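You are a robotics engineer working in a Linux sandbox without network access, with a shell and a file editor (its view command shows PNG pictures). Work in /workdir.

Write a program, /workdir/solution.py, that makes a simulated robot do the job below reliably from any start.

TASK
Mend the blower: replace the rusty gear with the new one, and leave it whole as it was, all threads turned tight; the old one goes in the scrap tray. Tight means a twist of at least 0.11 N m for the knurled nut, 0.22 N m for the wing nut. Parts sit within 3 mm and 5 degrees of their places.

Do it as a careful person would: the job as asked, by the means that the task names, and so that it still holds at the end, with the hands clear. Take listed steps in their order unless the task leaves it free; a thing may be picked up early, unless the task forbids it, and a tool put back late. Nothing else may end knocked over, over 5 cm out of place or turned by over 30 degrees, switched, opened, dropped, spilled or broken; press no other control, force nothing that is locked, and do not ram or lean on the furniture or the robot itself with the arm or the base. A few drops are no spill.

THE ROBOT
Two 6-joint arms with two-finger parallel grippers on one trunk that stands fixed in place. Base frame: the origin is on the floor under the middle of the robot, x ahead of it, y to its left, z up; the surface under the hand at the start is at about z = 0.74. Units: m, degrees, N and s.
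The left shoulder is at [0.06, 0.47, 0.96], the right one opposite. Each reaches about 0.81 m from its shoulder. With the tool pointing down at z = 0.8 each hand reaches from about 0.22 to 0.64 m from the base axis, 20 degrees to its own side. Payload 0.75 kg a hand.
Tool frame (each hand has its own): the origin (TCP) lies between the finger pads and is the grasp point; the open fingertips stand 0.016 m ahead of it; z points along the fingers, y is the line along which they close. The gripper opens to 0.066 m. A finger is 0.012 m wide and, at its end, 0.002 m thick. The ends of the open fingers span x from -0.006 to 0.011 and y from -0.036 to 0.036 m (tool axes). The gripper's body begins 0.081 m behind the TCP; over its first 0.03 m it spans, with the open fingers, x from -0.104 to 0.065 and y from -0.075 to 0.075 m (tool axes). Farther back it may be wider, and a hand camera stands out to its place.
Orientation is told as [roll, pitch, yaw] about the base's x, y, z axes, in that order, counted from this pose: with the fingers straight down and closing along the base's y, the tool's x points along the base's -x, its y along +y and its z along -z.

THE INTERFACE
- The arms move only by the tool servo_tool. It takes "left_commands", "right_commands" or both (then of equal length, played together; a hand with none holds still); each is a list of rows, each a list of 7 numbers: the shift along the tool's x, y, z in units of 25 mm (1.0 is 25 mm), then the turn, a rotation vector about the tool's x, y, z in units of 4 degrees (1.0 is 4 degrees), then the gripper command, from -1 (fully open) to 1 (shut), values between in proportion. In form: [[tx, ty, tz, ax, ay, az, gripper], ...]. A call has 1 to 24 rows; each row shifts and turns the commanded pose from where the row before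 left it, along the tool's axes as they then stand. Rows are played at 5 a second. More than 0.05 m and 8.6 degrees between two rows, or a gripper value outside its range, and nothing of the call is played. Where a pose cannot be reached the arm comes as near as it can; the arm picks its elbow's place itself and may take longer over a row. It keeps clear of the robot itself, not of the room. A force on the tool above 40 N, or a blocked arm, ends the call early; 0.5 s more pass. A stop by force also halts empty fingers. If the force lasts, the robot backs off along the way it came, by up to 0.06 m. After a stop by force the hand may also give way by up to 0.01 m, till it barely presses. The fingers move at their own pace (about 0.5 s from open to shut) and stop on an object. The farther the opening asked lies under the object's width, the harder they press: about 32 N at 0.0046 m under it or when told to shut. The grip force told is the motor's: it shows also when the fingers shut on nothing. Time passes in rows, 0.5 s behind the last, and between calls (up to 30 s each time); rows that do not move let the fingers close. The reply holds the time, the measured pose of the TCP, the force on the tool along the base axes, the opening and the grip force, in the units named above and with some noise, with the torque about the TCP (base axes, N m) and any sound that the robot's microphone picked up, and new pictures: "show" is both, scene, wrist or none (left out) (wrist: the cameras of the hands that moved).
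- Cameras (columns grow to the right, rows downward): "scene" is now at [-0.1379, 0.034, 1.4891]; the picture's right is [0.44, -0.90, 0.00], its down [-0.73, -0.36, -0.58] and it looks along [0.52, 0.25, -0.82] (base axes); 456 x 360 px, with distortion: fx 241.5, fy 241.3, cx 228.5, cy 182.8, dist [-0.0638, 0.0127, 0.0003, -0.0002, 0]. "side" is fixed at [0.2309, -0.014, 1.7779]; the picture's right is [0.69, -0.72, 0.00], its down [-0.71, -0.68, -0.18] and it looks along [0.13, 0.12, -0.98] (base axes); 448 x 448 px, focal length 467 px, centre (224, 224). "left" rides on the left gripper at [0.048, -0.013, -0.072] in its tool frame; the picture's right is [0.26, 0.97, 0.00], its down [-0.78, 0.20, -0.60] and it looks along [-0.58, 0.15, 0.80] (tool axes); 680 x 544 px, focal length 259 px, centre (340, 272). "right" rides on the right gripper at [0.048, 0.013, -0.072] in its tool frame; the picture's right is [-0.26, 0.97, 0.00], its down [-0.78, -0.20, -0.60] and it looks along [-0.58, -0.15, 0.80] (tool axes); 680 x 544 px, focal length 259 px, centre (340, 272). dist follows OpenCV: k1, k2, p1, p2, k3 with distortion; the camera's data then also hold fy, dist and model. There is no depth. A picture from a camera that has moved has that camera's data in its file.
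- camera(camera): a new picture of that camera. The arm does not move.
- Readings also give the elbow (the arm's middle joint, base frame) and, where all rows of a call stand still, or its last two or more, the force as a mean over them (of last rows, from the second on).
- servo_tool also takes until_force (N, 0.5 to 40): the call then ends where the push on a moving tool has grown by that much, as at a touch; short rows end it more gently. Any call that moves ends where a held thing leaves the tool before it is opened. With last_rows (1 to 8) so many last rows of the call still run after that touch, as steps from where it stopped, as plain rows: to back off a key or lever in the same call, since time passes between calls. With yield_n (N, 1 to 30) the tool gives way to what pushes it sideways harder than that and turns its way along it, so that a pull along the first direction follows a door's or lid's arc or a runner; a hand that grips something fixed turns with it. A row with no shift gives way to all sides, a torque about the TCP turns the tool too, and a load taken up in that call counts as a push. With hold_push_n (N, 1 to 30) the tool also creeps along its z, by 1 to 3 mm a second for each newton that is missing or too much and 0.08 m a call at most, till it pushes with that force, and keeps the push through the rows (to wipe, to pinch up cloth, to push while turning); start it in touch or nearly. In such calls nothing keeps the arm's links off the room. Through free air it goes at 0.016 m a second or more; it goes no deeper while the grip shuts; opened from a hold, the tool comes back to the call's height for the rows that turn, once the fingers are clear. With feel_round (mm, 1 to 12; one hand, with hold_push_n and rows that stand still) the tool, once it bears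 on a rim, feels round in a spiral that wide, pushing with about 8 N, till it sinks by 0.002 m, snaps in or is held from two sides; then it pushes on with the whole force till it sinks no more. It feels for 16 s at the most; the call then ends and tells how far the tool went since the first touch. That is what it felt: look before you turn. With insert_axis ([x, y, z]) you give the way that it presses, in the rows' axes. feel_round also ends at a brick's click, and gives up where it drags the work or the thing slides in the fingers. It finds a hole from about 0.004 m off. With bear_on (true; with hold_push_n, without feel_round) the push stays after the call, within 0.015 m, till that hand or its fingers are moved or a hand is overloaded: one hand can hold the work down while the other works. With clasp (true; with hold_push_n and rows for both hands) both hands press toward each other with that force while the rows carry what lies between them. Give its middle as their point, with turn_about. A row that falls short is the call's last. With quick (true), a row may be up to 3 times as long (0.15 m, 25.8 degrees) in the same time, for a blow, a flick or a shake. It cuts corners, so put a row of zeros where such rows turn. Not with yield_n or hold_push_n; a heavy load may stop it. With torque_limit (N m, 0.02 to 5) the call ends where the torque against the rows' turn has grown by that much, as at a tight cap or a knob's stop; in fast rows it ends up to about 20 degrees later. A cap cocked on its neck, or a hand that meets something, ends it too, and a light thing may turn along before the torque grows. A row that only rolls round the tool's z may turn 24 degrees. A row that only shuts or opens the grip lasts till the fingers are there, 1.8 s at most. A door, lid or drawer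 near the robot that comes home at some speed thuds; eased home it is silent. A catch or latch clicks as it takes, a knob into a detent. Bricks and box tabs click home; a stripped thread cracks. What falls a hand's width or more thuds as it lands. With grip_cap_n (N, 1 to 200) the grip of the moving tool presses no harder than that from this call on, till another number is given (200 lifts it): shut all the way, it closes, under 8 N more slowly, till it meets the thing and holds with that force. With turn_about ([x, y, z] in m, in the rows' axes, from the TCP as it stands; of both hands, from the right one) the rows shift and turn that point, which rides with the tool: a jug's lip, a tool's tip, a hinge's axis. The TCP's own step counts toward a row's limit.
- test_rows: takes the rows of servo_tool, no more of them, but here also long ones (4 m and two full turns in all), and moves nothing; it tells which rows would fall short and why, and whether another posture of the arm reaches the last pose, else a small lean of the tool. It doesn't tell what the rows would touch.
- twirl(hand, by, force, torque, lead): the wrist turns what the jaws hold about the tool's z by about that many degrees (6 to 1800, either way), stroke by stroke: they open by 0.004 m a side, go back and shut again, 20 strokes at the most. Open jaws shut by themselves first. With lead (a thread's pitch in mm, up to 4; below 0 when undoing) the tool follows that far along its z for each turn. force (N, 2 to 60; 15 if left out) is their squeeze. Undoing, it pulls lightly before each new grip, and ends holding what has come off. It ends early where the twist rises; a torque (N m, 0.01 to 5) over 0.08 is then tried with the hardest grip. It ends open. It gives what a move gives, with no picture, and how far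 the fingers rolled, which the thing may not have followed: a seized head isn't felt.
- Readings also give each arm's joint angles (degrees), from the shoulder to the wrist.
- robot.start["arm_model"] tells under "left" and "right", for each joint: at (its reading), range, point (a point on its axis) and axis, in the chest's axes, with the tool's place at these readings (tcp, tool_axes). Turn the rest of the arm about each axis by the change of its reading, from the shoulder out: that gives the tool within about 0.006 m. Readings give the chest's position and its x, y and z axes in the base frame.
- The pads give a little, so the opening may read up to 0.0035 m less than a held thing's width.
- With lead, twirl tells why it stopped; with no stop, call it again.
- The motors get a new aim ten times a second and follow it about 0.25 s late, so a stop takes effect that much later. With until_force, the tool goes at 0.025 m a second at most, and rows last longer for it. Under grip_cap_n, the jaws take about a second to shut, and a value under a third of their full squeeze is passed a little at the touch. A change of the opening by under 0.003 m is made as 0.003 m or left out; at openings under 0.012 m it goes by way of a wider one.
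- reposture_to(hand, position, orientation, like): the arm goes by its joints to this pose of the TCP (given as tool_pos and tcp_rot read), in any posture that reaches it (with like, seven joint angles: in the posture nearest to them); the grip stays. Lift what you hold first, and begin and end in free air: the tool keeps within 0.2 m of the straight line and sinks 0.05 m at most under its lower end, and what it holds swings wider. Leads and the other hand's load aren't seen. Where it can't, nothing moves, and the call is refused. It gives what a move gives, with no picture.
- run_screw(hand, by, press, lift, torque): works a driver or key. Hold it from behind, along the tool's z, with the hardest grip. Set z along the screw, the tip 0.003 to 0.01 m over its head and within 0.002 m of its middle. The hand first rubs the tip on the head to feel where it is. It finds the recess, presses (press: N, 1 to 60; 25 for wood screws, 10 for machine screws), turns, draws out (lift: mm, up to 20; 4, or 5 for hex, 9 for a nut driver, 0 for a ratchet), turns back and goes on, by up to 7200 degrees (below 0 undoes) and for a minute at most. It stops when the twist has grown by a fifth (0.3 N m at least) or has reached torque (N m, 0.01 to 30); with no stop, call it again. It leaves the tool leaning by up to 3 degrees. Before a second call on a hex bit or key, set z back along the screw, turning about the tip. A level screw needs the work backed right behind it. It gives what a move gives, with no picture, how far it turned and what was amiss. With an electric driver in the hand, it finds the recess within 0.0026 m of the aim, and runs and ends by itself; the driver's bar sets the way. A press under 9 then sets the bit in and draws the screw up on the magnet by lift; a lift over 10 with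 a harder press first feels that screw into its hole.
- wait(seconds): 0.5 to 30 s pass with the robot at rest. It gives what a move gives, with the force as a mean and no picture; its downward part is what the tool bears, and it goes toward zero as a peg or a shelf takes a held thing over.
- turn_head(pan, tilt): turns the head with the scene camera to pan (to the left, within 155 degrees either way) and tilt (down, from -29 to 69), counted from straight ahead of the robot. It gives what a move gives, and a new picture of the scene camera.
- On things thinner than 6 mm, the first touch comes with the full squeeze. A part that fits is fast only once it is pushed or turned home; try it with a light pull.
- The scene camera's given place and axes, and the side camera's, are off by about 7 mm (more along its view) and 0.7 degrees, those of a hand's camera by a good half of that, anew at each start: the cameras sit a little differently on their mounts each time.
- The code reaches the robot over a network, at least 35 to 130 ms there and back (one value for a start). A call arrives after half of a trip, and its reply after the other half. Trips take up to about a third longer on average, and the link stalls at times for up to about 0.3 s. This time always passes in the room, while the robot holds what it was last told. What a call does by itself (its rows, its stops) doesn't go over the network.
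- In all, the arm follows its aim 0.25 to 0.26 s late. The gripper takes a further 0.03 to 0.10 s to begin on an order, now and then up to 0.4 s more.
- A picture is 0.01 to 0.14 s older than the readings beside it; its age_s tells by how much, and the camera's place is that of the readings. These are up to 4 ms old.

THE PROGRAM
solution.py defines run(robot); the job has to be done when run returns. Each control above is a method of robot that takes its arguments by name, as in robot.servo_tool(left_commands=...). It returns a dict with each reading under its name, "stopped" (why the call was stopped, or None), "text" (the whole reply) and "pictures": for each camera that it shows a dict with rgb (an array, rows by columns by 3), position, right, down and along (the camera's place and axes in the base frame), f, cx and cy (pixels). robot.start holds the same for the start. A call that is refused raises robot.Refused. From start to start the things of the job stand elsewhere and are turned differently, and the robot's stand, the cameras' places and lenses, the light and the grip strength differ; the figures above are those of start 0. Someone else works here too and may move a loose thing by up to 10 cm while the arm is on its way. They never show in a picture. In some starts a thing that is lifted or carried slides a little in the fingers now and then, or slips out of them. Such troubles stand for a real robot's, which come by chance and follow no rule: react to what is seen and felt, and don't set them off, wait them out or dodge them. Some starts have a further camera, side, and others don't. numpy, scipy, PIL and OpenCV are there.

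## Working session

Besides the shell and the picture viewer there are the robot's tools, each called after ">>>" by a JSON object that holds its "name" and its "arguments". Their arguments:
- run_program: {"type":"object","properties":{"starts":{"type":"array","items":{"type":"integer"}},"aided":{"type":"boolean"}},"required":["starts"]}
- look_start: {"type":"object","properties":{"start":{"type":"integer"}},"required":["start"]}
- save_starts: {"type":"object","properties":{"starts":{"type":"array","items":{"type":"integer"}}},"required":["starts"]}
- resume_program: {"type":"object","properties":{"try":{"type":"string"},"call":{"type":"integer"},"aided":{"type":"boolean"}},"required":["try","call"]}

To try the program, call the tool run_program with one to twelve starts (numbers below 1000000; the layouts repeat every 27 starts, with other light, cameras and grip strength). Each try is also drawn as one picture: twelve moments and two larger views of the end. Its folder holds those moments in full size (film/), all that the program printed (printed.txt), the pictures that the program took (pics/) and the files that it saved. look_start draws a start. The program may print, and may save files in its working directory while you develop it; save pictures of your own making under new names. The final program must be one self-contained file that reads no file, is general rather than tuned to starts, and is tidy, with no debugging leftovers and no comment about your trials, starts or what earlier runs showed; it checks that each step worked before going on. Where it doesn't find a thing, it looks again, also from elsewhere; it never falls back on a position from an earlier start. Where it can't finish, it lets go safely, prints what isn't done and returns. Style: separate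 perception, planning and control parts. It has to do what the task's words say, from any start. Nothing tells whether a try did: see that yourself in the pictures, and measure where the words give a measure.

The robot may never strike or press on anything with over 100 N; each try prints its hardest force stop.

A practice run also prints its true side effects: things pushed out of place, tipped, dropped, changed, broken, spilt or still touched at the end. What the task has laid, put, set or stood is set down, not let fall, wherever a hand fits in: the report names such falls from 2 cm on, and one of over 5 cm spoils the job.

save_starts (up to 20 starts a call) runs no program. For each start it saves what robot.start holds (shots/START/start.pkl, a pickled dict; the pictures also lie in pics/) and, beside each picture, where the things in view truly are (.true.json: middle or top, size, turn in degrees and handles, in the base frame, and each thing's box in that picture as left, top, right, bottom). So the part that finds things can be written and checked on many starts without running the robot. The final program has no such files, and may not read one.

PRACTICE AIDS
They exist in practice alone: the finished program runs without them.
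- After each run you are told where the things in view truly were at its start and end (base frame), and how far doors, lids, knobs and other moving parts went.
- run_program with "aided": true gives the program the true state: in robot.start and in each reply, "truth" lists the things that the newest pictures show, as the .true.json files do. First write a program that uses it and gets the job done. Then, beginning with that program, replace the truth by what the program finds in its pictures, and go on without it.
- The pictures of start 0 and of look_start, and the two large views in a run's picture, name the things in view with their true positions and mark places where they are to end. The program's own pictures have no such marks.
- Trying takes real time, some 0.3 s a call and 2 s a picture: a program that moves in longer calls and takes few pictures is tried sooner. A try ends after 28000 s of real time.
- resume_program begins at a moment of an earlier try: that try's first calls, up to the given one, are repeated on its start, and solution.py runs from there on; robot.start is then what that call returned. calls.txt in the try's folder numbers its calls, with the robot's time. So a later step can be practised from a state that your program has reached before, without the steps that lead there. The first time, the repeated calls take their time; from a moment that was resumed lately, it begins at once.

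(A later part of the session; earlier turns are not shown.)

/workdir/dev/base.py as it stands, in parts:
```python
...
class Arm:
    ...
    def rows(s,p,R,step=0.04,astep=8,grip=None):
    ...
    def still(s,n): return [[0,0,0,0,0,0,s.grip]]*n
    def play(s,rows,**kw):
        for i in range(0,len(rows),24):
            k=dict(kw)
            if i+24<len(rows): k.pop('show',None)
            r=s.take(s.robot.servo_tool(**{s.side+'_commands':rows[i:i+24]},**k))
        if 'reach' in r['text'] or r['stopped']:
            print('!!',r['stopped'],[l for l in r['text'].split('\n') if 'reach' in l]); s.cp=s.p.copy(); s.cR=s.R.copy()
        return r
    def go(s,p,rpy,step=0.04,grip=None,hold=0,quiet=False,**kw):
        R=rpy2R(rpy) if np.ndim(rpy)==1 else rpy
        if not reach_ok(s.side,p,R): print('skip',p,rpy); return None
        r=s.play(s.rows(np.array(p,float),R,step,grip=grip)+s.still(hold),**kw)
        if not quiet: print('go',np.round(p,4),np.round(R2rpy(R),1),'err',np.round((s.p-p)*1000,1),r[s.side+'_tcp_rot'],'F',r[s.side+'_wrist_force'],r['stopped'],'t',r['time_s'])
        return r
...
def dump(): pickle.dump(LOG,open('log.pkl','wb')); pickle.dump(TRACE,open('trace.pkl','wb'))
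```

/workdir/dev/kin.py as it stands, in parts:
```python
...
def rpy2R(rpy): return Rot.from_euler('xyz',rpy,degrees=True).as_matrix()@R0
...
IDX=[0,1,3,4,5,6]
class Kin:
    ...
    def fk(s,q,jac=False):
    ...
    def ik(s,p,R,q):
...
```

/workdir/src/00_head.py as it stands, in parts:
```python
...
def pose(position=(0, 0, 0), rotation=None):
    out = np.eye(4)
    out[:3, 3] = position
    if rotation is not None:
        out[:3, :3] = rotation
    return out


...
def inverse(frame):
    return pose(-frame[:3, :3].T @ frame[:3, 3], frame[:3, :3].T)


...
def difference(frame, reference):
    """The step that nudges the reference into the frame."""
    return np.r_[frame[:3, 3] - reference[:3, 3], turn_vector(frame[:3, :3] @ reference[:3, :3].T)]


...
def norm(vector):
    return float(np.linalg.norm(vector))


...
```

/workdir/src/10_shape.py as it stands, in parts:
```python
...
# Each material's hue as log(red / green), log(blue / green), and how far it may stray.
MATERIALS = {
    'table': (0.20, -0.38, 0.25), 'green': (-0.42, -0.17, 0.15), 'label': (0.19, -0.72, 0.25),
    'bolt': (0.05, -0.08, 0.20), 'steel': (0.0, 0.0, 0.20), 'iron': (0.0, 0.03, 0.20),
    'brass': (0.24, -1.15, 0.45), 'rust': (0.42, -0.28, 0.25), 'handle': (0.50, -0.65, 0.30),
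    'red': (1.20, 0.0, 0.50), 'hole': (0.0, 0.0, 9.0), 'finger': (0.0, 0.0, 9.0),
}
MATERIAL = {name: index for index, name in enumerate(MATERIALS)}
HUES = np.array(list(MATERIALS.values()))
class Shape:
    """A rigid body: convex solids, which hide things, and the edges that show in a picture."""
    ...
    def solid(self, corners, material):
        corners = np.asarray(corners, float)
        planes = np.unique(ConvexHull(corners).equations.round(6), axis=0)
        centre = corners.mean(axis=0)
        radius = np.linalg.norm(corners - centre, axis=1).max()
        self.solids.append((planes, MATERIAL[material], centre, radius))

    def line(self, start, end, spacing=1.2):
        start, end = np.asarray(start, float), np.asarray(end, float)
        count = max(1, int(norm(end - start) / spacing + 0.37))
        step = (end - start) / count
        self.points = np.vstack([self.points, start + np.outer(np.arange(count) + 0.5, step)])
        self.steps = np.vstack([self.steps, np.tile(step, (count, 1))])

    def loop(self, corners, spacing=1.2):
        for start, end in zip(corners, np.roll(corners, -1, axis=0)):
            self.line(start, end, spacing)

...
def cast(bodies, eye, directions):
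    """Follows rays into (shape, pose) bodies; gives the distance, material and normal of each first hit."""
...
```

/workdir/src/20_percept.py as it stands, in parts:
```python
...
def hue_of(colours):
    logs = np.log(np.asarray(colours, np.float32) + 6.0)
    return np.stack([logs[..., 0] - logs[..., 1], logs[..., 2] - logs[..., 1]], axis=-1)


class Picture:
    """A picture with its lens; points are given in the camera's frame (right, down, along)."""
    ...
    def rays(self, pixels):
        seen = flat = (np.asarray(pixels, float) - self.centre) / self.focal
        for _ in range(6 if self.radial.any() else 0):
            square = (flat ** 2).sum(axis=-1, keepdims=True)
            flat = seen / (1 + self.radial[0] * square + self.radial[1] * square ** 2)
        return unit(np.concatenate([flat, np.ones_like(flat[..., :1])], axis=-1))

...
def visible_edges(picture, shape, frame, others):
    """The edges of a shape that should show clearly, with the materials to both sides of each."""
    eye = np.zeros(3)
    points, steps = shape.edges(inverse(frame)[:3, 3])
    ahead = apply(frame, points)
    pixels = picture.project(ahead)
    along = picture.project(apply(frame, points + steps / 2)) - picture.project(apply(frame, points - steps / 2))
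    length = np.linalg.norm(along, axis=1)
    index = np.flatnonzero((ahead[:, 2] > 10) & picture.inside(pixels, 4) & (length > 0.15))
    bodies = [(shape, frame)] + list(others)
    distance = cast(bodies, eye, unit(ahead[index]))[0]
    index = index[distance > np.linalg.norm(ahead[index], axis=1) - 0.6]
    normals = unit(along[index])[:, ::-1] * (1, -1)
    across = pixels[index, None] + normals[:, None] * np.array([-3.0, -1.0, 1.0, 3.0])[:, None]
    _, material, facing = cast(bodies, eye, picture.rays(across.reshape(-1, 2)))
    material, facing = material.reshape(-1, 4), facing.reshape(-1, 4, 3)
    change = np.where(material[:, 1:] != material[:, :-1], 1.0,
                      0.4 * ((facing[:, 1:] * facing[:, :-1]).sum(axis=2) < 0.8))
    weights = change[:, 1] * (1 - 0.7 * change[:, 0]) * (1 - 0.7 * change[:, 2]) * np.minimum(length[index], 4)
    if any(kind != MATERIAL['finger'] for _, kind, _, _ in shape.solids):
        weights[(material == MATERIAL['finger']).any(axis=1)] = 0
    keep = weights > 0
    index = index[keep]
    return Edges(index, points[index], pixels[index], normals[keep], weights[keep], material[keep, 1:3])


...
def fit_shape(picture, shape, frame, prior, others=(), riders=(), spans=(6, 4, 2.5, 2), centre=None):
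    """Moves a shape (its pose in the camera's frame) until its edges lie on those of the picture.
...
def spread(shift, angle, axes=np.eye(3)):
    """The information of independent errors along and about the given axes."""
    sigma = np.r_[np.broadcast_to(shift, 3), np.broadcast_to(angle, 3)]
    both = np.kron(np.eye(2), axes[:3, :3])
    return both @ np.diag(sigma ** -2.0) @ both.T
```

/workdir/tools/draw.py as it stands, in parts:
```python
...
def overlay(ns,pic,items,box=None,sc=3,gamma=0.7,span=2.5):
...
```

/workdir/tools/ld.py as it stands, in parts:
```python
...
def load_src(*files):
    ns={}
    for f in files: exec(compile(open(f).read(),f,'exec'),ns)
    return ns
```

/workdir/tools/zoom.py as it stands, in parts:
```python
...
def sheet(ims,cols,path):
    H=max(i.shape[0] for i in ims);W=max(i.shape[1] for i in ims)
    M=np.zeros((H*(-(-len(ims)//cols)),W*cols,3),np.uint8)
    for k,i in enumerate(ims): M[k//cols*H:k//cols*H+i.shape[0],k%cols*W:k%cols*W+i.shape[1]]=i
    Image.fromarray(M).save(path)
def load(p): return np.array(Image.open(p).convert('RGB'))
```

```bash
cd /workdir; cat tools/ld.py tools/zoom.py tools/draw.py tools/geofit.py tools/mont.py tools/ex.py tools/ortho.py; cat dev/e3.py; cat shots/4/pics/000_left.true.json | head -c 2500; python -c "
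import pickle
s=pickle.load(open('shots/4/start.pkl','rb'))
print(s.keys()); print(s['text']); print(s['arm_model']); print({k:{a:(b if a!='rgb' else b.shape) for a,b in v.items()} for k,v in s['pictures'].items()})"
```

```text
import sys,glob,pickle,numpy as np
sys.path[:0]=['/workdir/dev','/workdir/tools']
def load_src(*files):
    ns={}
    for f in files: exec(compile(open(f).read(),f,'exec'),ns)
    return ns
import sys,numpy as np,cv2
from PIL import Image
def zoom(rgb,box,sc,gamma=1.0,step=20):
    l,t,r,b=box
    im=cv2.resize(rgb[t:b,l:r],None,fx=sc,fy=sc,interpolation=cv2.INTER_CUBIC)
    im=(255*(im/255.)**gamma).astype(np.uint8)
    if step:
        for x in range(-(-l//step)*step,r,step):
            c=int((x-l+.5)*sc); cv2.line(im,(c,0),(c,6),(255,255,0),1); cv2.putText(im,str(x),(c+2,16),0,0.35,(255,255,0),1)
            for y in range(-(-t//step)*step,b,step): cv2.circle(im,(c,int((y-t+.5)*sc)),1,(0,255,255),-1)
        for y in range(-(-t//step)*step,b,step):
            c=int((y-t+.5)*sc); cv2.line(im,(0,c),(6,c),(255,255,0),1); cv2.putText(im,str(y),(8,c+4),0,0.35,(255,255,0),1)
    return im
def sheet(ims,cols,path):
    H=max(i.shape[0] for i in ims);W=max(i.shape[1] for i in ims)
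    M=np.zeros((H*(-(-len(ims)//cols)),W*cols,3),np.uint8)
    for k,i in enumerate(ims): M[k//cols*H:k//cols*H+i.shape[0],k%cols*W:k%cols*W+i.shape[1]]=i
    Image.fromarray(M).save(path)
def load(p): return np.array(Image.open(p).convert('RGB'))
import numpy as np,cv2
def overlay(ns,pic,items,box=None,sc=3,gamma=0.7,span=2.5):
    H,W=pic.rgb.shape[:2]
    es=[ns['visible_edges'](pic,s,f,o) for s,f,o in items]
    if box is None:
        P=np.vstack([e.pixels for e in es]+[np.zeros((0,2))]); 
        if not len(P): P=np.array([[0,0],[W,H]])
        l,t=np.maximum(P.min(0)-12,0).astype(int); r,b=np.minimum(P.max(0)+12,[W,H]).astype(int)
    else: l,t,r,b=box
    if sc>20: sc=sc/max(r-l,b-t)
    im=cv2.resize(pic.rgb[t:b,l:r],None,fx=sc,fy=sc,interpolation=cv2.INTER_CUBIC)
    im=(255*(np.clip(im,0,255)/255.)**gamma).astype(np.uint8)
    for e in es:
        if len(e.index)==0: continue
        off,cf=ns['find_edges'](pic,e,e.pixels,span)
        for p,o,c in zip(e.pixels,off,cf):
            col=(0,0,255) if c<0.15 else (0,255,0) if abs(o)<0.9 else (255,0,0)
            cv2.circle(im,tuple((((p-[l,t]+.5)*sc-.5)*8).astype(int).tolist()),7,col,-1,cv2.LINE_AA,3)
    return im
import numpy as np
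def geofit(ns,build,G,free,views,spans=(4,3,2,2,1.5,1.5),sig=3.0,verbose=True,bias=False):
    """views: dict(pic,pose,others,prior(optional 6x6),centre(optional))"""
    ap=ns['apply'];G=dict(G);G0=dict(G);n=len(free)
    for span in spans:
        S=build(G);D=[]
        for k in free:
            g=dict(G);g[k]+=1e-3;D.append(build(g))
        A=np.eye(n+1)/sig**2;b=np.r_[[(G0[k]-G[k])/sig**2 for k in free],0];back=[];allm=[]
        if not bias: A[n,n]=1e9
        for v in views:
            pic,fr=v['pic'],v['pose']
            e=ns['visible_edges'](pic,S,fr,v['others'])
            if len(e.index)<10: continue
            off,cf=ns['find_edges'](pic,e,e.pixels,span); sc=0.35*span
            w=e.weights*cf/(1+(off/sc)**2)**2/(8*sc)**2
            Jp=ns['edge_slopes'](pic,e,fr); eye=ns['inverse'](fr)[:3,3]; Jg=np.zeros((len(off),n+1))
            n0=len(S.edges(eye)[0])
            for j,d in enumerate(D):
                P=d.edges(eye)[0]
                if len(P)==n0: Jg[:,j]=((pic.project(ap(fr,P[e.index]))-e.pixels)*e.normals).sum(1)/1e-3
            c=pic.sample(e.pixels[:,None]+e.normals[:,None]*(off[:,None]+np.array([-2,2]))[...,None]).mean(2)
            Jg[:,n]=(c[:,1]-c[:,0])/(c.sum(1)+1)
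            pr=v.get('prior',ns['spread'](10,3)); e0=ns['difference'](v['centre'],fr) if 'centre' in v else np.zeros(6)
            Hpp=Jp.T@(Jp*w[:,None])+pr;Hpg=Jp.T@(Jg*w[:,None]);bp=Jp.T@(w*off)+pr@e0
            K=np.linalg.solve(Hpp,np.c_[Hpg,bp])
            A+=Jg.T@(Jg*w[:,None])-Hpg.T@K[:,:-1];b+=Jg.T@(w*off)-Hpg.T@K[:,-1];back.append((v,K))
            v['support']=(e.weights*(cf>0.15)*(abs(off)<0.9)).sum()/e.weights.sum(); allm.append(abs(off)[cf>0.15])
        d=np.linalg.solve(A,b)
        for k,x in zip(free,d): G[k]+=x*1.3
        for v,K in back: v['pose']=ns['nudged'](v['pose'],(K[:,-1]-K[:,:-1]@d)*1.3)
        if verbose: print('span',span,'median',np.median(np.concatenate(allm)).round(3),'support',np.mean([v['support'] for v,_ in back]).round(3),'bias',d[-1].round(3))
    sd=np.sqrt(np.diag(np.linalg.inv(A)))
    print(', '.join('%s=%.2f(%.2f)'%(k,G[k],s) for k,s in zip(free,sd)))
    return G
import sys
from PIL import Image, ImageDraw
# usage: mont.py out cols scale [crop=l,t,r,b] files...
out=sys.argv[1]; cols=int(sys.argv[2]); sc=float(sys.argv[3]); a=sys.argv[4:]
crop=None
if a[0].startswith('crop='): crop=tuple(int(x) for x in a[0][5:].split(',')); a=a[1:]
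ims=[]
for f in a:
    im=Image.open(f).convert('RGB')
    if crop: im=im.crop(crop)
    im=im.resize((int(im.width*sc),int(im.height*sc)),Image.LANCZOS)
    ImageDraw.Draw(im).text((3,3),f.split('/')[-1],fill=(255,255,0))
    ims.append(im)
W=max(i.width for i in ims);H=max(i.height for i in ims)
M=Image.new('RGB',(W*cols,H*((len(ims)+cols-1)//cols)))
for i,im in enumerate(ims): M.paste(im,((i%cols)*W,(i//cols)*H))
M.save(out)
import pickle,sys,os
from PIL import Image
d=sys.argv[1]; L=pickle.load(open(d+'/log.pkl','rb')); os.makedirs(d+'/v',exist_ok=True)
for i,r in enumerate(L):
    for c,p in r['pictures'].items():
        Image.fromarray(p['rgb']).save(f'{d}/v/{i:03d}{c[0] if c!="side" else "d"}.png')
print(len(L))
import numpy as np,cv2
f=258.7;C=np.array([339.5,271.5])
def plane_view(rgb,R,p,origin,ex,ey,xr,yr,res):
    xs=np.arange(xr[0],xr[1],res)+res/2; ys=np.arange(yr[1],yr[0],-res)-res/2
    G=np.array(origin)+xs[None,:,None]*np.array(ex)+ys[:,None,None]*np.array(ey)
    q=(G-p)@R; uv=(q[...,:2]/np.maximum(q[...,2:],1e-6)*f+C).astype(np.float32)
    return cv2.remap(rgb,uv[...,0],uv[...,1],cv2.INTER_CUBIC)
def grid(im,xr,yr,res,step,gain=1.0):
    im=np.clip(im.astype(float)*gain,0,255).astype(np.uint8).copy(); ov=im.copy()
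    for x in np.arange(np.ceil(xr[0]/step)*step,xr[1],step):
        c=int((x-xr[0])/res); cv2.line(ov,(c,0),(c,im.shape[0]),(255,255,255),1); cv2.putText(im,'%g'%round(x,3),(c+2,10),0,0.35,(255,255,0),1)
    for y in np.arange(np.ceil(yr[0]/step)*step,yr[1],step):
        c=int((yr[1]-y)/res); cv2.line(ov,(0,c),(im.shape[1],c),(255,255,255),1); cv2.putText(im,'%g'%round(y,3),(2,c-2),0,0.35,(255,255,0),1)
    return cv2.addWeighted(im,0.8,ov,0.2,0)
def run(robot):
    L=Arm(robot,'left'); Rr=Arm(robot,'right')
    Rr.go([0.35,-0.4,1.05],[0,0,0])
    b=thing(robot.start,'gear bridge')[0]; c=np.array(b['centre']); yaw=b['yaw']+90
    kw=dict(show='wrist',hold=2,quiet=True)
    def at(x,y,z): 
        p=c+Rz(yaw)@np.array([x,y,0]); p[2]=z; return p
    L.go(at(0,0.03,1.0),[0,0,yaw],**kw)
    for g in (-0.5,0,0.5,1,-1):
        L.go(at(0,0.03,1.0),[0,0,yaw],grip=g,show='wrist',hold=4,quiet=True)
    for a in (0,-40,-80,-120,-160,-120,-80,-40,0,40,80,40,0):
        L.go(at(0,0.03,0.96),[0,0,yaw+a],**kw)
    for x,y,z in ((0,0.08,0.95),(0,-0.03,0.95),(0.04,0.03,0.95),(-0.05,0.03,0.96),(-0.08,0,0.96),(-0.1,0.1,0.96),(0,0.03,1.04)):
        L.go(at(x,y,z),[0,0,yaw],**kw)
    L.go(at(-0.1,0,1.0),[0,0,yaw],quiet=True)
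    for x,y,z,pi in ((-0.13,-0.03,0.96,0),(-0.13,-0.03,0.88,0),(-0.12,-0.035,0.84,0),(-0.13,-0.03,0.80,0),(-0.13,-0.03,0.80,-15),(-0.13,-0.03,0.96,0)):
        L.go(at(x,y,z),[0,pi,yaw],**kw)
    L.go(at(0,0.15,1.0),[0,0,yaw-90],quiet=True)
    for x,y,z,pi in ((0,0.15,0.92,0),(0,0.13,0.86,0),(0,0.14,0.82,0),(0,0.14,0.82,-20),(0,0.14,0.82,-40),(0,0.15,0.97,0)):
        L.go(at(x,y,z),[0,pi,yaw-90],**kw)
    L.go([0.3,0.4,1.05],[0,0,0])
    kw=dict(show='wrist',hold=2,quiet=True)
    Rr.go(at(-0.03,-0.1,1.0),[0,0,yaw],**kw)
    for g in (-0.5,0,0.5,1,-1):
        Rr.go(at(-0.03,-0.1,1.0),[0,0,yaw],grip=g,show='wrist',hold=4,quiet=True)
    for a in (0,45,90,135,90):
        Rr.go(at(-0.02,-0.1,0.93),[0,0,yaw+a],**kw)
    for x,y,z,pi in ((-0.02,-0.14,0.88,0),(-0.02,-0.14,0.83,-20),(-0.02,-0.14,0.83,-40),(-0.02,-0.15,0.97,0)):
        Rr.go(at(x,y,z),[0,pi,yaw+90],**kw)
    dump()
{"time_s": 0.0, "things": [{"name": "blower housing", "centre": [0.404, 0.052, 0.81], "size": [0.252, 0.212, 0.14], "yaw": -86.0, "tilt": 0, "foot_top_z": [0.74, 0.88], "box": [165, 112, 331, 256]}, {"name": "new gear", "centre": [0.505, 0.27, 0.757], "size": [0.053, 0.053, 0.033], "yaw": -135.0, "tilt": 0, "foot_top_z": [0.74, 0.773], "box": [345, 260, 375, 287]}, {"name": "crank wheel", "centre": [0.399, 0.112, 0.836], "size": [0.059, 0.059, 0.068], "yaw": -86.0, "tilt": 0, "foot_top_z": [0.802, 0.87], "box": [263, 185, 303, 218]}, {"name": "gear bridge", "centre": [0.402, 0.08, 0.83], "size": [0.184, 0.038, 0.008], "yaw": -86.0, "tilt": 0, "foot_top_z": [0.826, 0.834], "box": [182, 175, 323, 238]}, {"name": "crank", "centre": [0.361, 0.11, 0.886], "size": [0.106, 0.032, 0.058], "yaw": -176.0, "tilt": 3, "foot_top_z": [0.855, 0.917], "box": [253, 145, 287, 239]}, {"name": "knurled nut", "centre":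 [0.399, 0.112, 0.879], "size": [0.03, 0.03, 0.017], "yaw": -86.0, "tilt": 0, "foot_top_z": [0.871, 0.888], "box": [253, 215, 280, 241]}, {"name": "wing nut", "centre": [0.396, 0.158, 0.846], "size": [0.044, 0.019, 0.024], "yaw": -86.0, "tilt": 0, "foot_top_z": [0.834, 0.858], "box": [291, 216, 325, 235]}, {"name": "wing nut", "centre": [0.407, 0.003, 0.846], "size": [0.044, 0.019, 0.024], "yaw": -86.0, "tilt": 0, "foot_top_z": [0.834, 0.858], "box": [167, 186, 204, 199]}, {"name": "rusty gear", "centre": [0.402, 0.072, 0.808], "size": [0.053, 0.053, 0.033], "yaw": -86.0, "tilt": 0, "foot_top_z": [0.792, 0.825], "box": [237, 178, 267, 195]}, {"name": "tray", "top": [0.409, -0.175, 0.744], "size": [0.134, 0.094], "yaw": -80.0}, {"name": "scrap tray", "centre": [0.409, -0.175, 0.754], "size": [0.14, 0.1, 0.028], "yaw": -80.0, "tilt": 0, "foot_top_z": [0.74, 0.768], "box": [29, 93, 160, 184]}]}dict_keys(['stopped', 'text', 'time_s', 'left_tool_pos', 'left_tcp_rot', 'left_wrist_force', 'left_wrist_torque', 'left_opening', 'left_finger_force', 'left_joint angles', 'left_elbow', 'right_tool_pos', 'right_tcp_rot', 'right_wrist_force', 'right_wrist_torque', 'right_opening', 'right_finger_force', 'right_joint angles', 'right_elbow', 'chest position', 'chest axes', 'head pan, tilt', 'pictures', 'arm_model'])
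time_s: 0.0
left_tool_pos: [0.3009, 0.1877, 1.0833]
left_tcp_rot: [0.5, 0.3, 0.0]
left_wrist_force: [0.2, 0.9, 0.1]
left_wrist_torque: [-0.02, -0.02, 0.0]
left_opening: 0.0661
left_finger_force: 0.1
left_joint angles: [49.5, 2.8, 0.0, 82.2, 0.0, 95.6, 49.5]
left_elbow: [0.108, 0.414, 1.2571]
right_tool_pos: [0.286, -0.0468, 1.0442]
right_tcp_rot: [-0.7, 0.4, 0.1]
right_wrist_force: [0.0, -1.0, -0.4]
right_wrist_torque: [0.04, -0.01, 0.01]
right_opening: 0.0661
right_finger_force: 0.2
right_joint angles: [61.9, 26.2, 0.0, 56.0, 0.0, 98.7, 61.7]
right_elbow: [0.147, -0.3059, 1.2028]
chest position: [-0.0001, -0.0001, 0.9601]
chest axes: [[1.0, 0.0, 0.0], [0.0, 1.0, 0.0], [0.0, 0.0, 1.0]]
head pan, tilt: [-11.5, 53.5]
{'left': {'at': [49.55, 2.78, 0.0, 82.19, -0.01, 95.63, 49.47], 'range': [[-175.0, 175.0], [-104.0, 70.0], [0.0, 0.0], [2.0, 178.0], [-175.0, 175.0], [-105.0, 126.0], [-175.0, 175.0]], 'point': [[0.06, 0.47, -0.048], [0.06, 0.47, 0.0], [0.06, 0.47, 0.0], [0.108, 0.4137, 0.2968], [0.2373, 0.262, 0.3143], [0.3019, 0.1862, 0.3231], [0.3012, 0.1871, 0.2183]], 'axis': [[0.0, 0.0, -1.0], [0.761, 0.6488, 0.0], [0.0, 0.0, 0.0], [0.761, 0.6488, 0.0], [-0.6463, 0.758, -0.0877], [0.7609, 0.6488, 0.0002], [0.0066, -0.0081, 0.9999]], 'slides': [False, False, False, False, False, False, False], 'tcp': [0.3007, 0.1879, 0.1233], 'tool_axes': [[-1.0, 0.0005, 0.0058], [0.0005, 1.0, 0.0081], [-0.0058, 0.0081, -1.0]]}, 'right': {'at': [61.89, 26.16, 0.0, 56.01, 0.01, 98.69, 61.73], 'range': [[-175.0, 175.0], [-104.0, 70.0], [0.0, 0.0], [2.0, 178.0], [-175.0, 175.0], [-105.0, 126.0], [-175.0, 175.0]], 'point': [[0.06, -0.47, -0.0481], [0.06, -0.47, 0.0], [0.06, -0.47, 0.0], [0.1475, -0.3062, 0.243], [0.2408, -0.1314, 0.2703], [0.2875, -0.0441, 0.2839], [0.2867, -0.0454, 0.1792]],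 'axis': [[0.0, 0.0, 1.0], [-0.8821, 0.4711, 0.0], [0.0, 0.0, 0.0], [-0.8821, 0.4711, 0.0], [0.4667, 0.8738, 0.1364], [-0.8821, 0.4711, 0.0002], [-0.0072, -0.013, -0.9999]], 'slides': [False, False, False, False, False, False, False], 'tcp': [0.2861, -0.0467, 0.0842], 'tool_axes': [[-1.0, -0.0021, 0.0065], [-0.0021, 0.9999, -0.013], [-0.0064, -0.013, -0.9999]]}}
{'scene': {'position': array([-0.1301, -0.0157,  1.4909]), 'right': array([-0.1996, -0.9799,  0.    ]), 'down': array([-0.7879,  0.1605, -0.5946]), 'along': array([ 0.5826, -0.1187, -0.804 ]), 'f': 193.6, 'cx': 228.5, 'cy': 182.8, 'fy': 193.5, 'dist': array([-0.0638,  0.0127,  0.0003, -0.0002,  0.    ]), 'model': 'radial', 'age_s': 0.095, 'rgb': (360, 456, 3)}, 'right': {'position': array([ 0.2387, -0.0325,  1.1168]), 'right': array([ 0.2542,  0.967 , -0.0147]), 'down': array([ 0.7804, -0.1961,  0.5937]), 'along': array([ 0.5713, -0.1624, -0.8045]), 'f': 258.7, 'cx': 340.0, 'cy': 272.0, 'age_s': 0.096, 'rgb': (544, 680, 3)}, 'left': {'position': array([0.2529, 0.1744, 1.1547]), 'right': array([-0.2552,  0.9669,  0.0093]), 'down': array([0.7797, 0.2   , 0.5934]), 'along': array([ 0.5718,  0.1587, -0.8048]), 'f': 258.7, 'cx': 340.0, 'cy': 272.0, 'age_s': 0.103, 'rgb': (544, 680, 3)}, 'side': {'position': array([ 0.1803, -0.0041,  1.7788]), 'right': array([ 0.225 , -0.9744,  0.    ]), 'down': array([-0.9485, -0.219 , -0.2287]), 'along': array([ 0.2229,  0.0515, -0.9735]), 'f': 585.0, 'cx': 224.0, 'cy': 224.0, 'age_s': 0.117, 'rgb': (448, 448, 3)}}
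```

View /workdir/shots/4/pics/000_left.png

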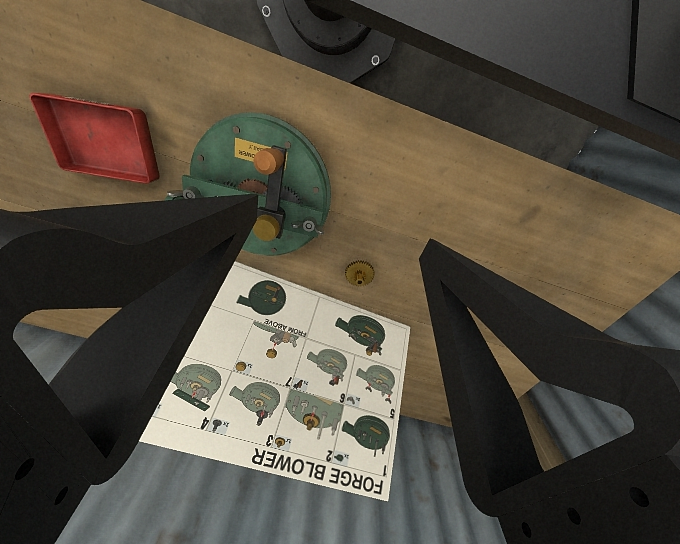

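View /workdir/shots/4/pics/000_scene.png

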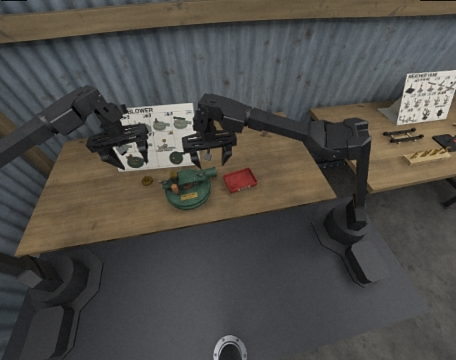

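```bash
cd /workdir; ls runs/005_start4 runs/005_start4/v | head -70 | tr '\n' ' '; python tools/mont.py out/a.png 3 0.75 runs/005_start4/v/006l.png runs/005_start4/v/019l.png runs/005_start4/v/028l.png runs/005_start4/v/030l.png runs/005_start4/v/034l.png runs/005_start4/v/035l.png
```

```text
runs/005_start4: calls.txt film film.png log.pkl pics printed.txt sfm.pkl solution.py trace.pkl v  runs/005_start4/v: 000d.png 000l.png 000r.png 000s.png 001d.png 001l.png 001r.png 001s.png 002l.png 003l.png 004l.png 005l.png 006l.png 007l.png 008l.png 009l.png 010l.png 011l.png 012l.png 013l.png 014l.png 015l.png 016l.png 017l.png 018l.png 019l.png 020l.png 021l.png 022l.png 023l.png 024l.png 025l.png 026l.png 027l.png 028l.png 029l.png 030l.png 031l.png 032l.png 033l.png 034l.png 035l.png 036l.png 037l.png 038l.png 039l.png 040r.png 041r.png 042r.png 043r.png 044r.png 045r.png 046r.png 047r.png 048r.png 
```

View /workdir/out/a.png

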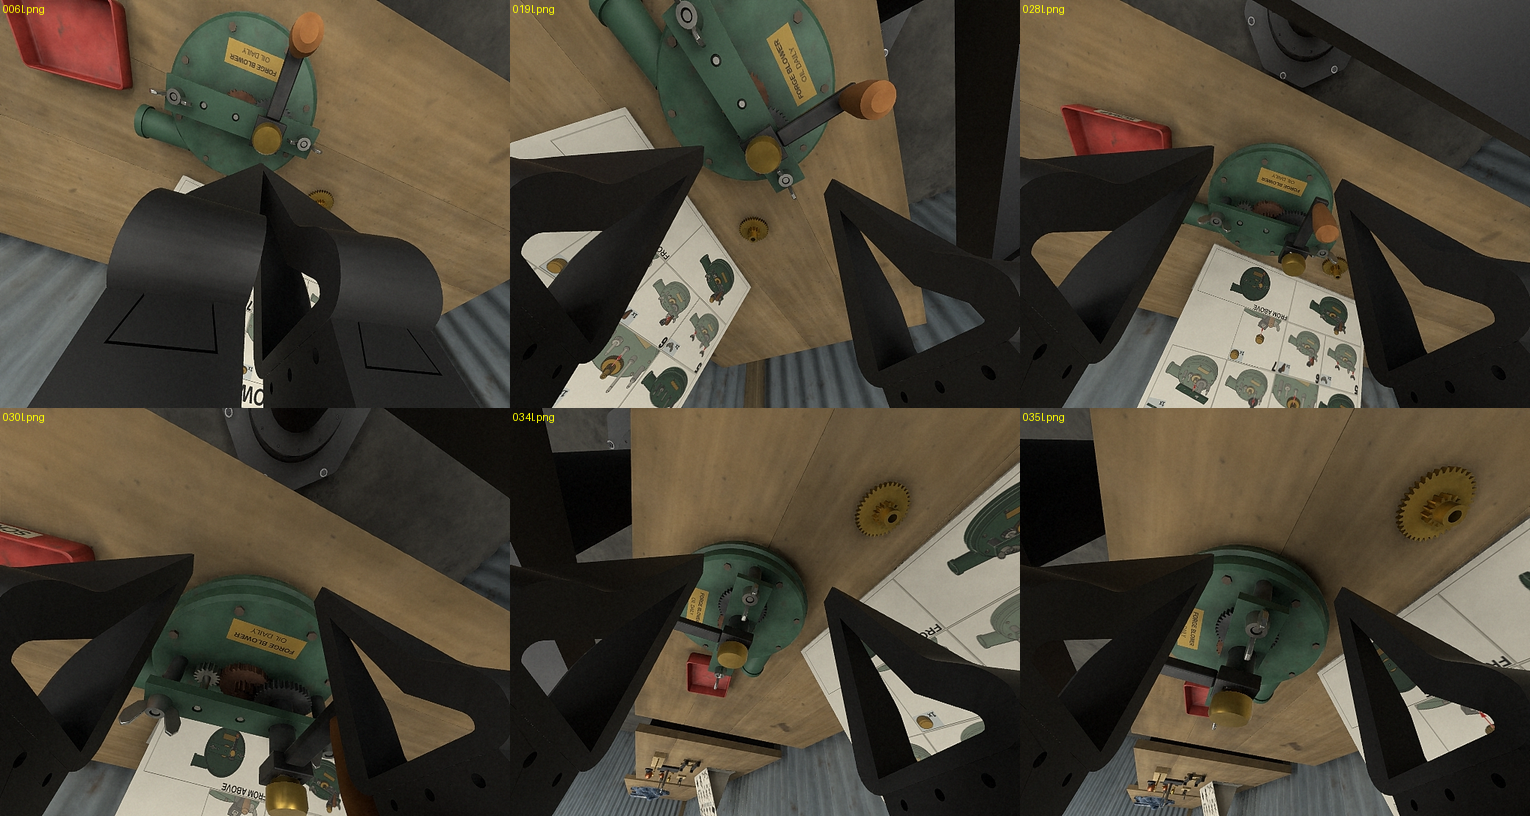

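```bash
cd /workdir; python - <<'E'
import re
s=open('src/10_shape.py').read()
a=s.index("MATERIALS = {"); b=s.index("MATERIAL = {")
s=s[:a]+'''MATERIALS = {
    'table': (0.15, -0.29, 0.20), 'green': (-0.26, -0.16, 0.13), 'label': (0.18, -0.63, 0.20),
    'bolt': (0.05, -0.08, 0.17), 'steel': (0.0, 0.0, 0.16), 'iron': (0.0, 0.02, 0.16),
    'brass': (0.21, -0.75, 0.28), 'rust': (0.30, -0.20, 0.20), 'handle': (0.42, -0.50, 0.25),
    'red': (0.90, 0.0, 0.40), 'hole': (0.0, 0.0, 9.0), 'finger': (0.03, -0.03, 0.2), 'unknown': (0.0, 0.0, 9.0),
}
'''+s[b:]
open('src/10_shape.py','w').write(s)
s=open('src/20_percept.py').read()
s=s.replace('''    if any(kind != MATERIAL['finger'] for _, kind, _, _ in shape.solids):
        weights[(material == MATERIAL['finger']).any(axis=1)] = 0
''','''    weights[(material == MATERIAL['unknown']).any(axis=1)] = 0
''')
open('src/20_percept.py','w').write(s)
E
cat > tools/fing.py <<'E'
import sys; sys.path.insert(0,'/workdir/tools')
from ld import *
from zoom import *; from draw import overlay
ns=load_src('src/00_head.py','src/10_shape.py','src/20_percept.py'); globals().update(ns)
from kin import rpy2R
F=dict(xf=-1.3,xn=8.1,th=1.8,zt=16,yi=0,xf2=-13.6,yi2=5.3,xn2=17.9,yo2=24.2,yn2=5.9)
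def build(G,opening):
    g=type('g',(),G); s=Shape()
    for k in(-1,1):
        m=np.array([1,k,1]); o=np.array([0,opening/2,0])
        tip=(np.array([[g.xf,g.yi,g.zt],[g.xn,g.yi,g.zt],[g.xn,g.th,g.zt],[g.xf,g.th,g.zt]])+o)*m
        root=(np.array([[g.xf2,g.yi2,-35],[g.xn2,g.yn2,-35],[g.xn2,g.yo2,-35],[g.xf2,g.yo2,-35]])+o)*m
        s.solid(np.vstack([tip,root]),'finger'); s.loop(tip,1.0)
        for a,b in zip(tip,root):
            for t in np.arange(0,0.8,0.02): s.line(a+(b-a)*t,a+(b-a)*(t+.02),10)
    return s
def view(r,side):
    pic=Picture(r['pictures'][side]); tool=pose(np.array(r[side+'_tool_pos'])*1000,rpy2R(r[side+'_tcp_rot']))
    return dict(pic=pic,pose=inverse(pic.told)@tool,opening=r[side+'_opening']*1000,side=side)
if __name__=='__main__':
    ims=[]
    for st,side in((4,'left'),(3,'right'),(5,'left'),(11,'left')):
        v=view(pickle.load(open(f'shots/{st}/start.pkl','rb')),side); S=build(F,v['opening'])
        c=inverse(v['pose'])
        f=fit_shape(v['pic'],S,v['pose'],spread(4,0.3),spans=(16,12,8,5,3,2))
        print(np.round(difference(f.pose,v['pose']),2),f.support)
        ims.append(overlay(ns,v['pic'],[(S,f.pose,[])],(80,130,600,440),1.5))
    sheet(ims,2,'out/a.png')
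E
python tools/fing.py
```

```text
[ 0.35 -1.58 -1.28 -0.06 -0.01  0.02] 0.5938712934531624
[-2.34 -0.87 -0.76 -0.02  0.01  0.02] 0.2856773911504267
[ 0.6  -2.04  1.86 -0.04 -0.03  0.12] 0.5465903433589286
[-1.54 -0.07 -0.07 -0.05 -0.01  0.01] 0.4719842596465048
```

View /workdir/out/a.png

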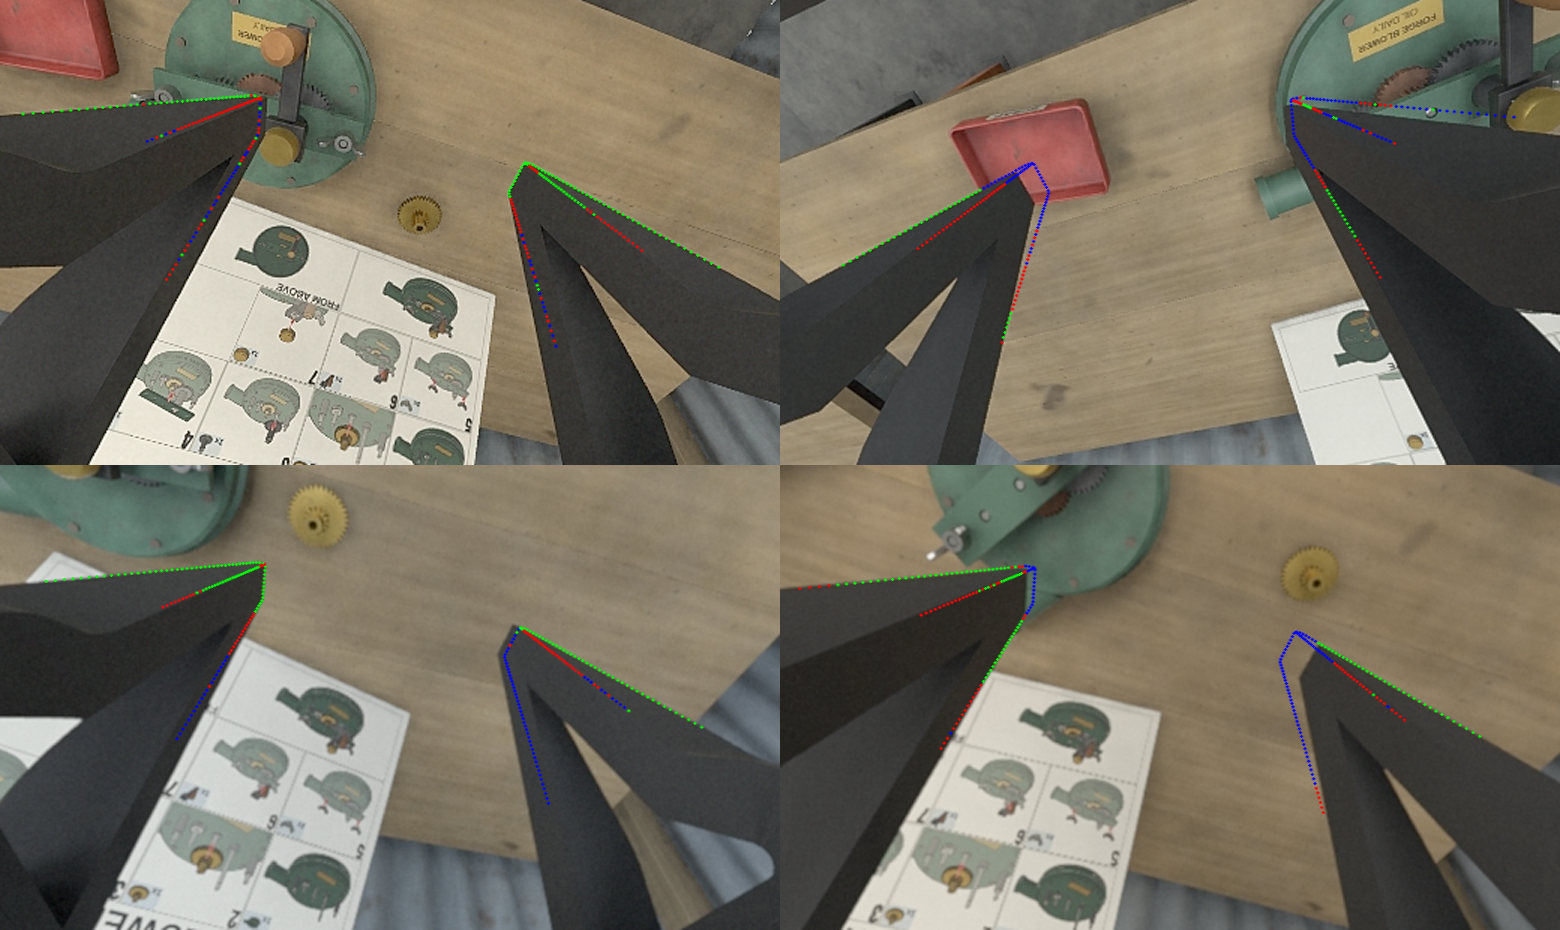

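```bash
cd /workdir; cat > /tmp/a.py <<'E'
import sys; sys.path.insert(0,'/workdir/tools')
from fing import *
for st in range(0,27,2):
  r=pickle.load(open(f'shots/{st}/start.pkl','rb')); o=[]
  for side in('left','right','scene'):
    im=cv2.GaussianBlur(r['pictures'][side]['rgb'].astype(np.float32),(0,0),1.5)[::3,::3]; h=hue_of(im).reshape(-1,2); lum=im.mean(2).ravel()
    c=np.array([.15,-.29])
    for rad in(.15,.12,.1,.08,.06,.06):
        m=(np.linalg.norm(h-c,axis=1)<rad)&(lum>40); c=np.median(h[m],axis=0)
    s='%s %.2f %.2f sd %.3f lum %s'%(side[0],*c,np.linalg.norm(h[m]-c,axis=1).mean(),np.percentile(lum[m],[10,50,90]).astype(int))
    if side!='scene':
        v=view(r,side); S=build(F,66); px=np.stack(np.meshgrid(np.arange(0,680,3),np.arange(0,544,3)),-1).reshape(-1,2)
        hit=np.isfinite(cast([(S,v['pose'])],np.zeros(3),v['pic'].rays(px))[0])&(lum<75)
        s+=' fing %s %s'%(np.percentile(lum[hit],[10,50,85]).astype(int),(np.median(h[hit],0)-c).round(2))
    o.append(s)
  print(st,' | '.join(o))
E
python /tmp/a.py
```

```text
0 l 0.22 -0.33 sd 0.016 lum [ 95 113 131] fing [22 32 38] [-0.14  0.25] | r 0.15 -0.30 sd 0.017 lum [ 82  97 110] fing [18 24 30] [-0.15  0.26] | s 0.17 -0.29 sd 0.018 lum [ 77  88 100]
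2 l 0.07 -0.23 sd 0.015 lum [112 129 150] fing [27 38 45] [-0.14  0.25] | r 0.12 -0.28 sd 0.017 lum [ 95 109 122] fing [19 27 33] [-0.14  0.25] | s 0.12 -0.25 sd 0.017 lum [ 96 113 134]
4 l 0.18 -0.34 sd 0.017 lum [ 86  99 108] fing [22 29 34] [-0.15  0.26] | r 0.15 -0.30 sd 0.017 lum [ 81  92 100] fing [15 23 28] [-0.15  0.26] | s 0.16 -0.27 sd 0.022 lum [ 79  89 104]
6 l 0.15 -0.29 sd 0.017 lum [ 68  90 101] fing [16 27 34] [-0.15  0.26] | r 0.22 -0.33 sd 0.016 lum [ 68  89 101] fing [15 22 28] [-0.13  0.25] | s 0.17 -0.29 sd 0.015 lum [ 77  89 101]
8 l 0.08 -0.28 sd 0.018 lum [ 82  98 117] fing [16 25 31] [-0.16  0.27] | r 0.10 -0.25 sd 0.017 lum [ 96 111 127] fing [21 27 33] [-0.16  0.27] | s 0.18 -0.29 sd 0.023 lum [ 82 101 117]
10 l 0.09 -0.22 sd 0.015 lum [ 86 104 118] fing [19 34 40] [-0.16  0.27] | r 0.12 -0.26 sd 0.018 lum [ 89 105 125] fing [24 29 37] [-0.14  0.27] | s 0.14 -0.29 sd 0.019 lum [ 91 106 118]
12 l 0.17 -0.34 sd 0.016 lum [ 75  89 102] fing [18 23 29] [-0.14  0.25] | r 0.17 -0.31 sd 0.015 lum [ 85  96 105] fing [16 23 30] [-0.15  0.26] | s 0.15 -0.31 sd 0.022 lum [ 73  98 112]
14 l 0.16 -0.29 sd 0.018 lum [62 89 97] fing [20 24 29] [-0.15  0.26] | r 0.18 -0.29 sd 0.018 lum [ 73  93 104] fing [16 25 32] [-0.14  0.25] | s 0.15 -0.30 sd 0.017 lum [72 85 94]
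16 l 0.17 -0.30 sd 0.017 lum [ 76 102 113] fing [24 32 36] [-0.15  0.26] | r 0.16 -0.31 sd 0.018 lum [60 79 89] fing [12 19 23] [-0.15  0.26] | s 0.15 -0.27 sd 0.016 lum [ 76  91 104]
18 l 0.12 -0.24 sd 0.016 lum [ 84  98 116] fing [17 31 36] [-0.14  0.25] | r 0.13 -0.28 sd 0.017 lum [ 89 104 116] fing [17 25 32] [-0.14  0.24] | s 0.10 -0.23 sd 0.021 lum [ 86 102 116]
20 l 0.15 -0.28 sd 0.016 lum [ 87  99 110] fing [21 29 35] [-0.15  0.26] | r 0.18 -0.30 sd 0.017 lum [76 87 97] fing [14 20 28] [-0.14  0.26] | s 0.14 -0.26 sd 0.023 lum [ 77  89 101]
22 l 0.14 -0.31 sd 0.017 lum [115 133 145] fing [32 37 47] [-0.15  0.27] | r 0.15 -0.30 sd 0.017 lum [ 98 114 127] fing [21 28 33] [-0.15  0.27] | s 0.15 -0.29 sd 0.023 lum [ 83 106 121]
24 l 0.15 -0.31 sd 0.017 lum [ 92 107 120] fing [20 30 35] [-0.15  0.27] | r 0.16 -0.33 sd 0.017 lum [ 89 103 114] fing [21 26 36] [-0.15  0.25] | s 0.19 -0.32 sd 0.018 lum [ 78  96 110]
26 l 0.15 -0.31 sd 0.016 lum [ 80  98 114] fing [21 34 40] [-0.15  0.26] | r 0.17 -0.33 sd 0.016 lum [ 84 106 119] fing [20 30 35] [-0.15  0.24] | s 0.14 -0.29 sd 0.018 lum [ 91 110 124]
```

```bash
cd /workdir; cat > dev/e5.py <<'E'
def run(robot):
    D=[]; rng=np.random.default_rng(1)
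    A={s:Arm(robot,s) for s in('left','right')}
    A['right'].go([0.35,-0.45,1.05],[0,0,0],quiet=True); A['left'].go([0.35,0.45,1.05],[0,0,0],quiet=True)
    for side,sg in(('left',1),('right',-1)):
        L=A[side]; K=Kin(robot.start,side)
        def q(): return K.ik(L.p,L.R,np.array(L.r[side+'_joint angles'])[IDX])
        def qrows(qs):
            out=[]
            for x in qs:
                p,R=K.fk(x); out+=L.rows(p,R)
            return out
        for rad,z,ro in ((0.25,0.85,0),(0.33,0.98,60),(0.4,0.82,-60),(0.47,0.97,120),(0.52,0.85,0),(0.56,0.98,-100),(0.58,0.85,30)):
            az=np.radians(25*sg); P=[0.06+rad*np.cos(az),0.47*sg+rad*np.sin(az),z]
            L.go(P,[0,0,ro+25*sg],hold=2,quiet=True)
            q0=K.ik(L.cp,L.cR,q()); pat=np.array([1,1,rng.choice([-1,1]),1,rng.choice([-1,1]),1])
            for a,n in((-2.5,3),(0,3),(1,1),(1.3,1),(1.6,1),(1.6,1),(-1.5,3),(-2.5,1),(-2.8,1),(-3.1,1),(-3.1,1)):
                qc=q0+a*pat; L.play(qrows([qc])+L.still(n-1))
                D.append(dict(side=side,rad=rad,z=z,a=a,pat=pat,qc=qc,q=q(),F=L.r[side+'_wrist_force'],T=L.r[side+'_wrist_torque'],t=L.r['time_s']))
        L.go([0.35,0.45*sg,1.05],[0,0,0],quiet=True)
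    pickle.dump(D,open('fr.pkl','wb'))
E
cat dev/kin.py dev/base.py dev/e5.py > solution.py
```

```text
(no output)
```

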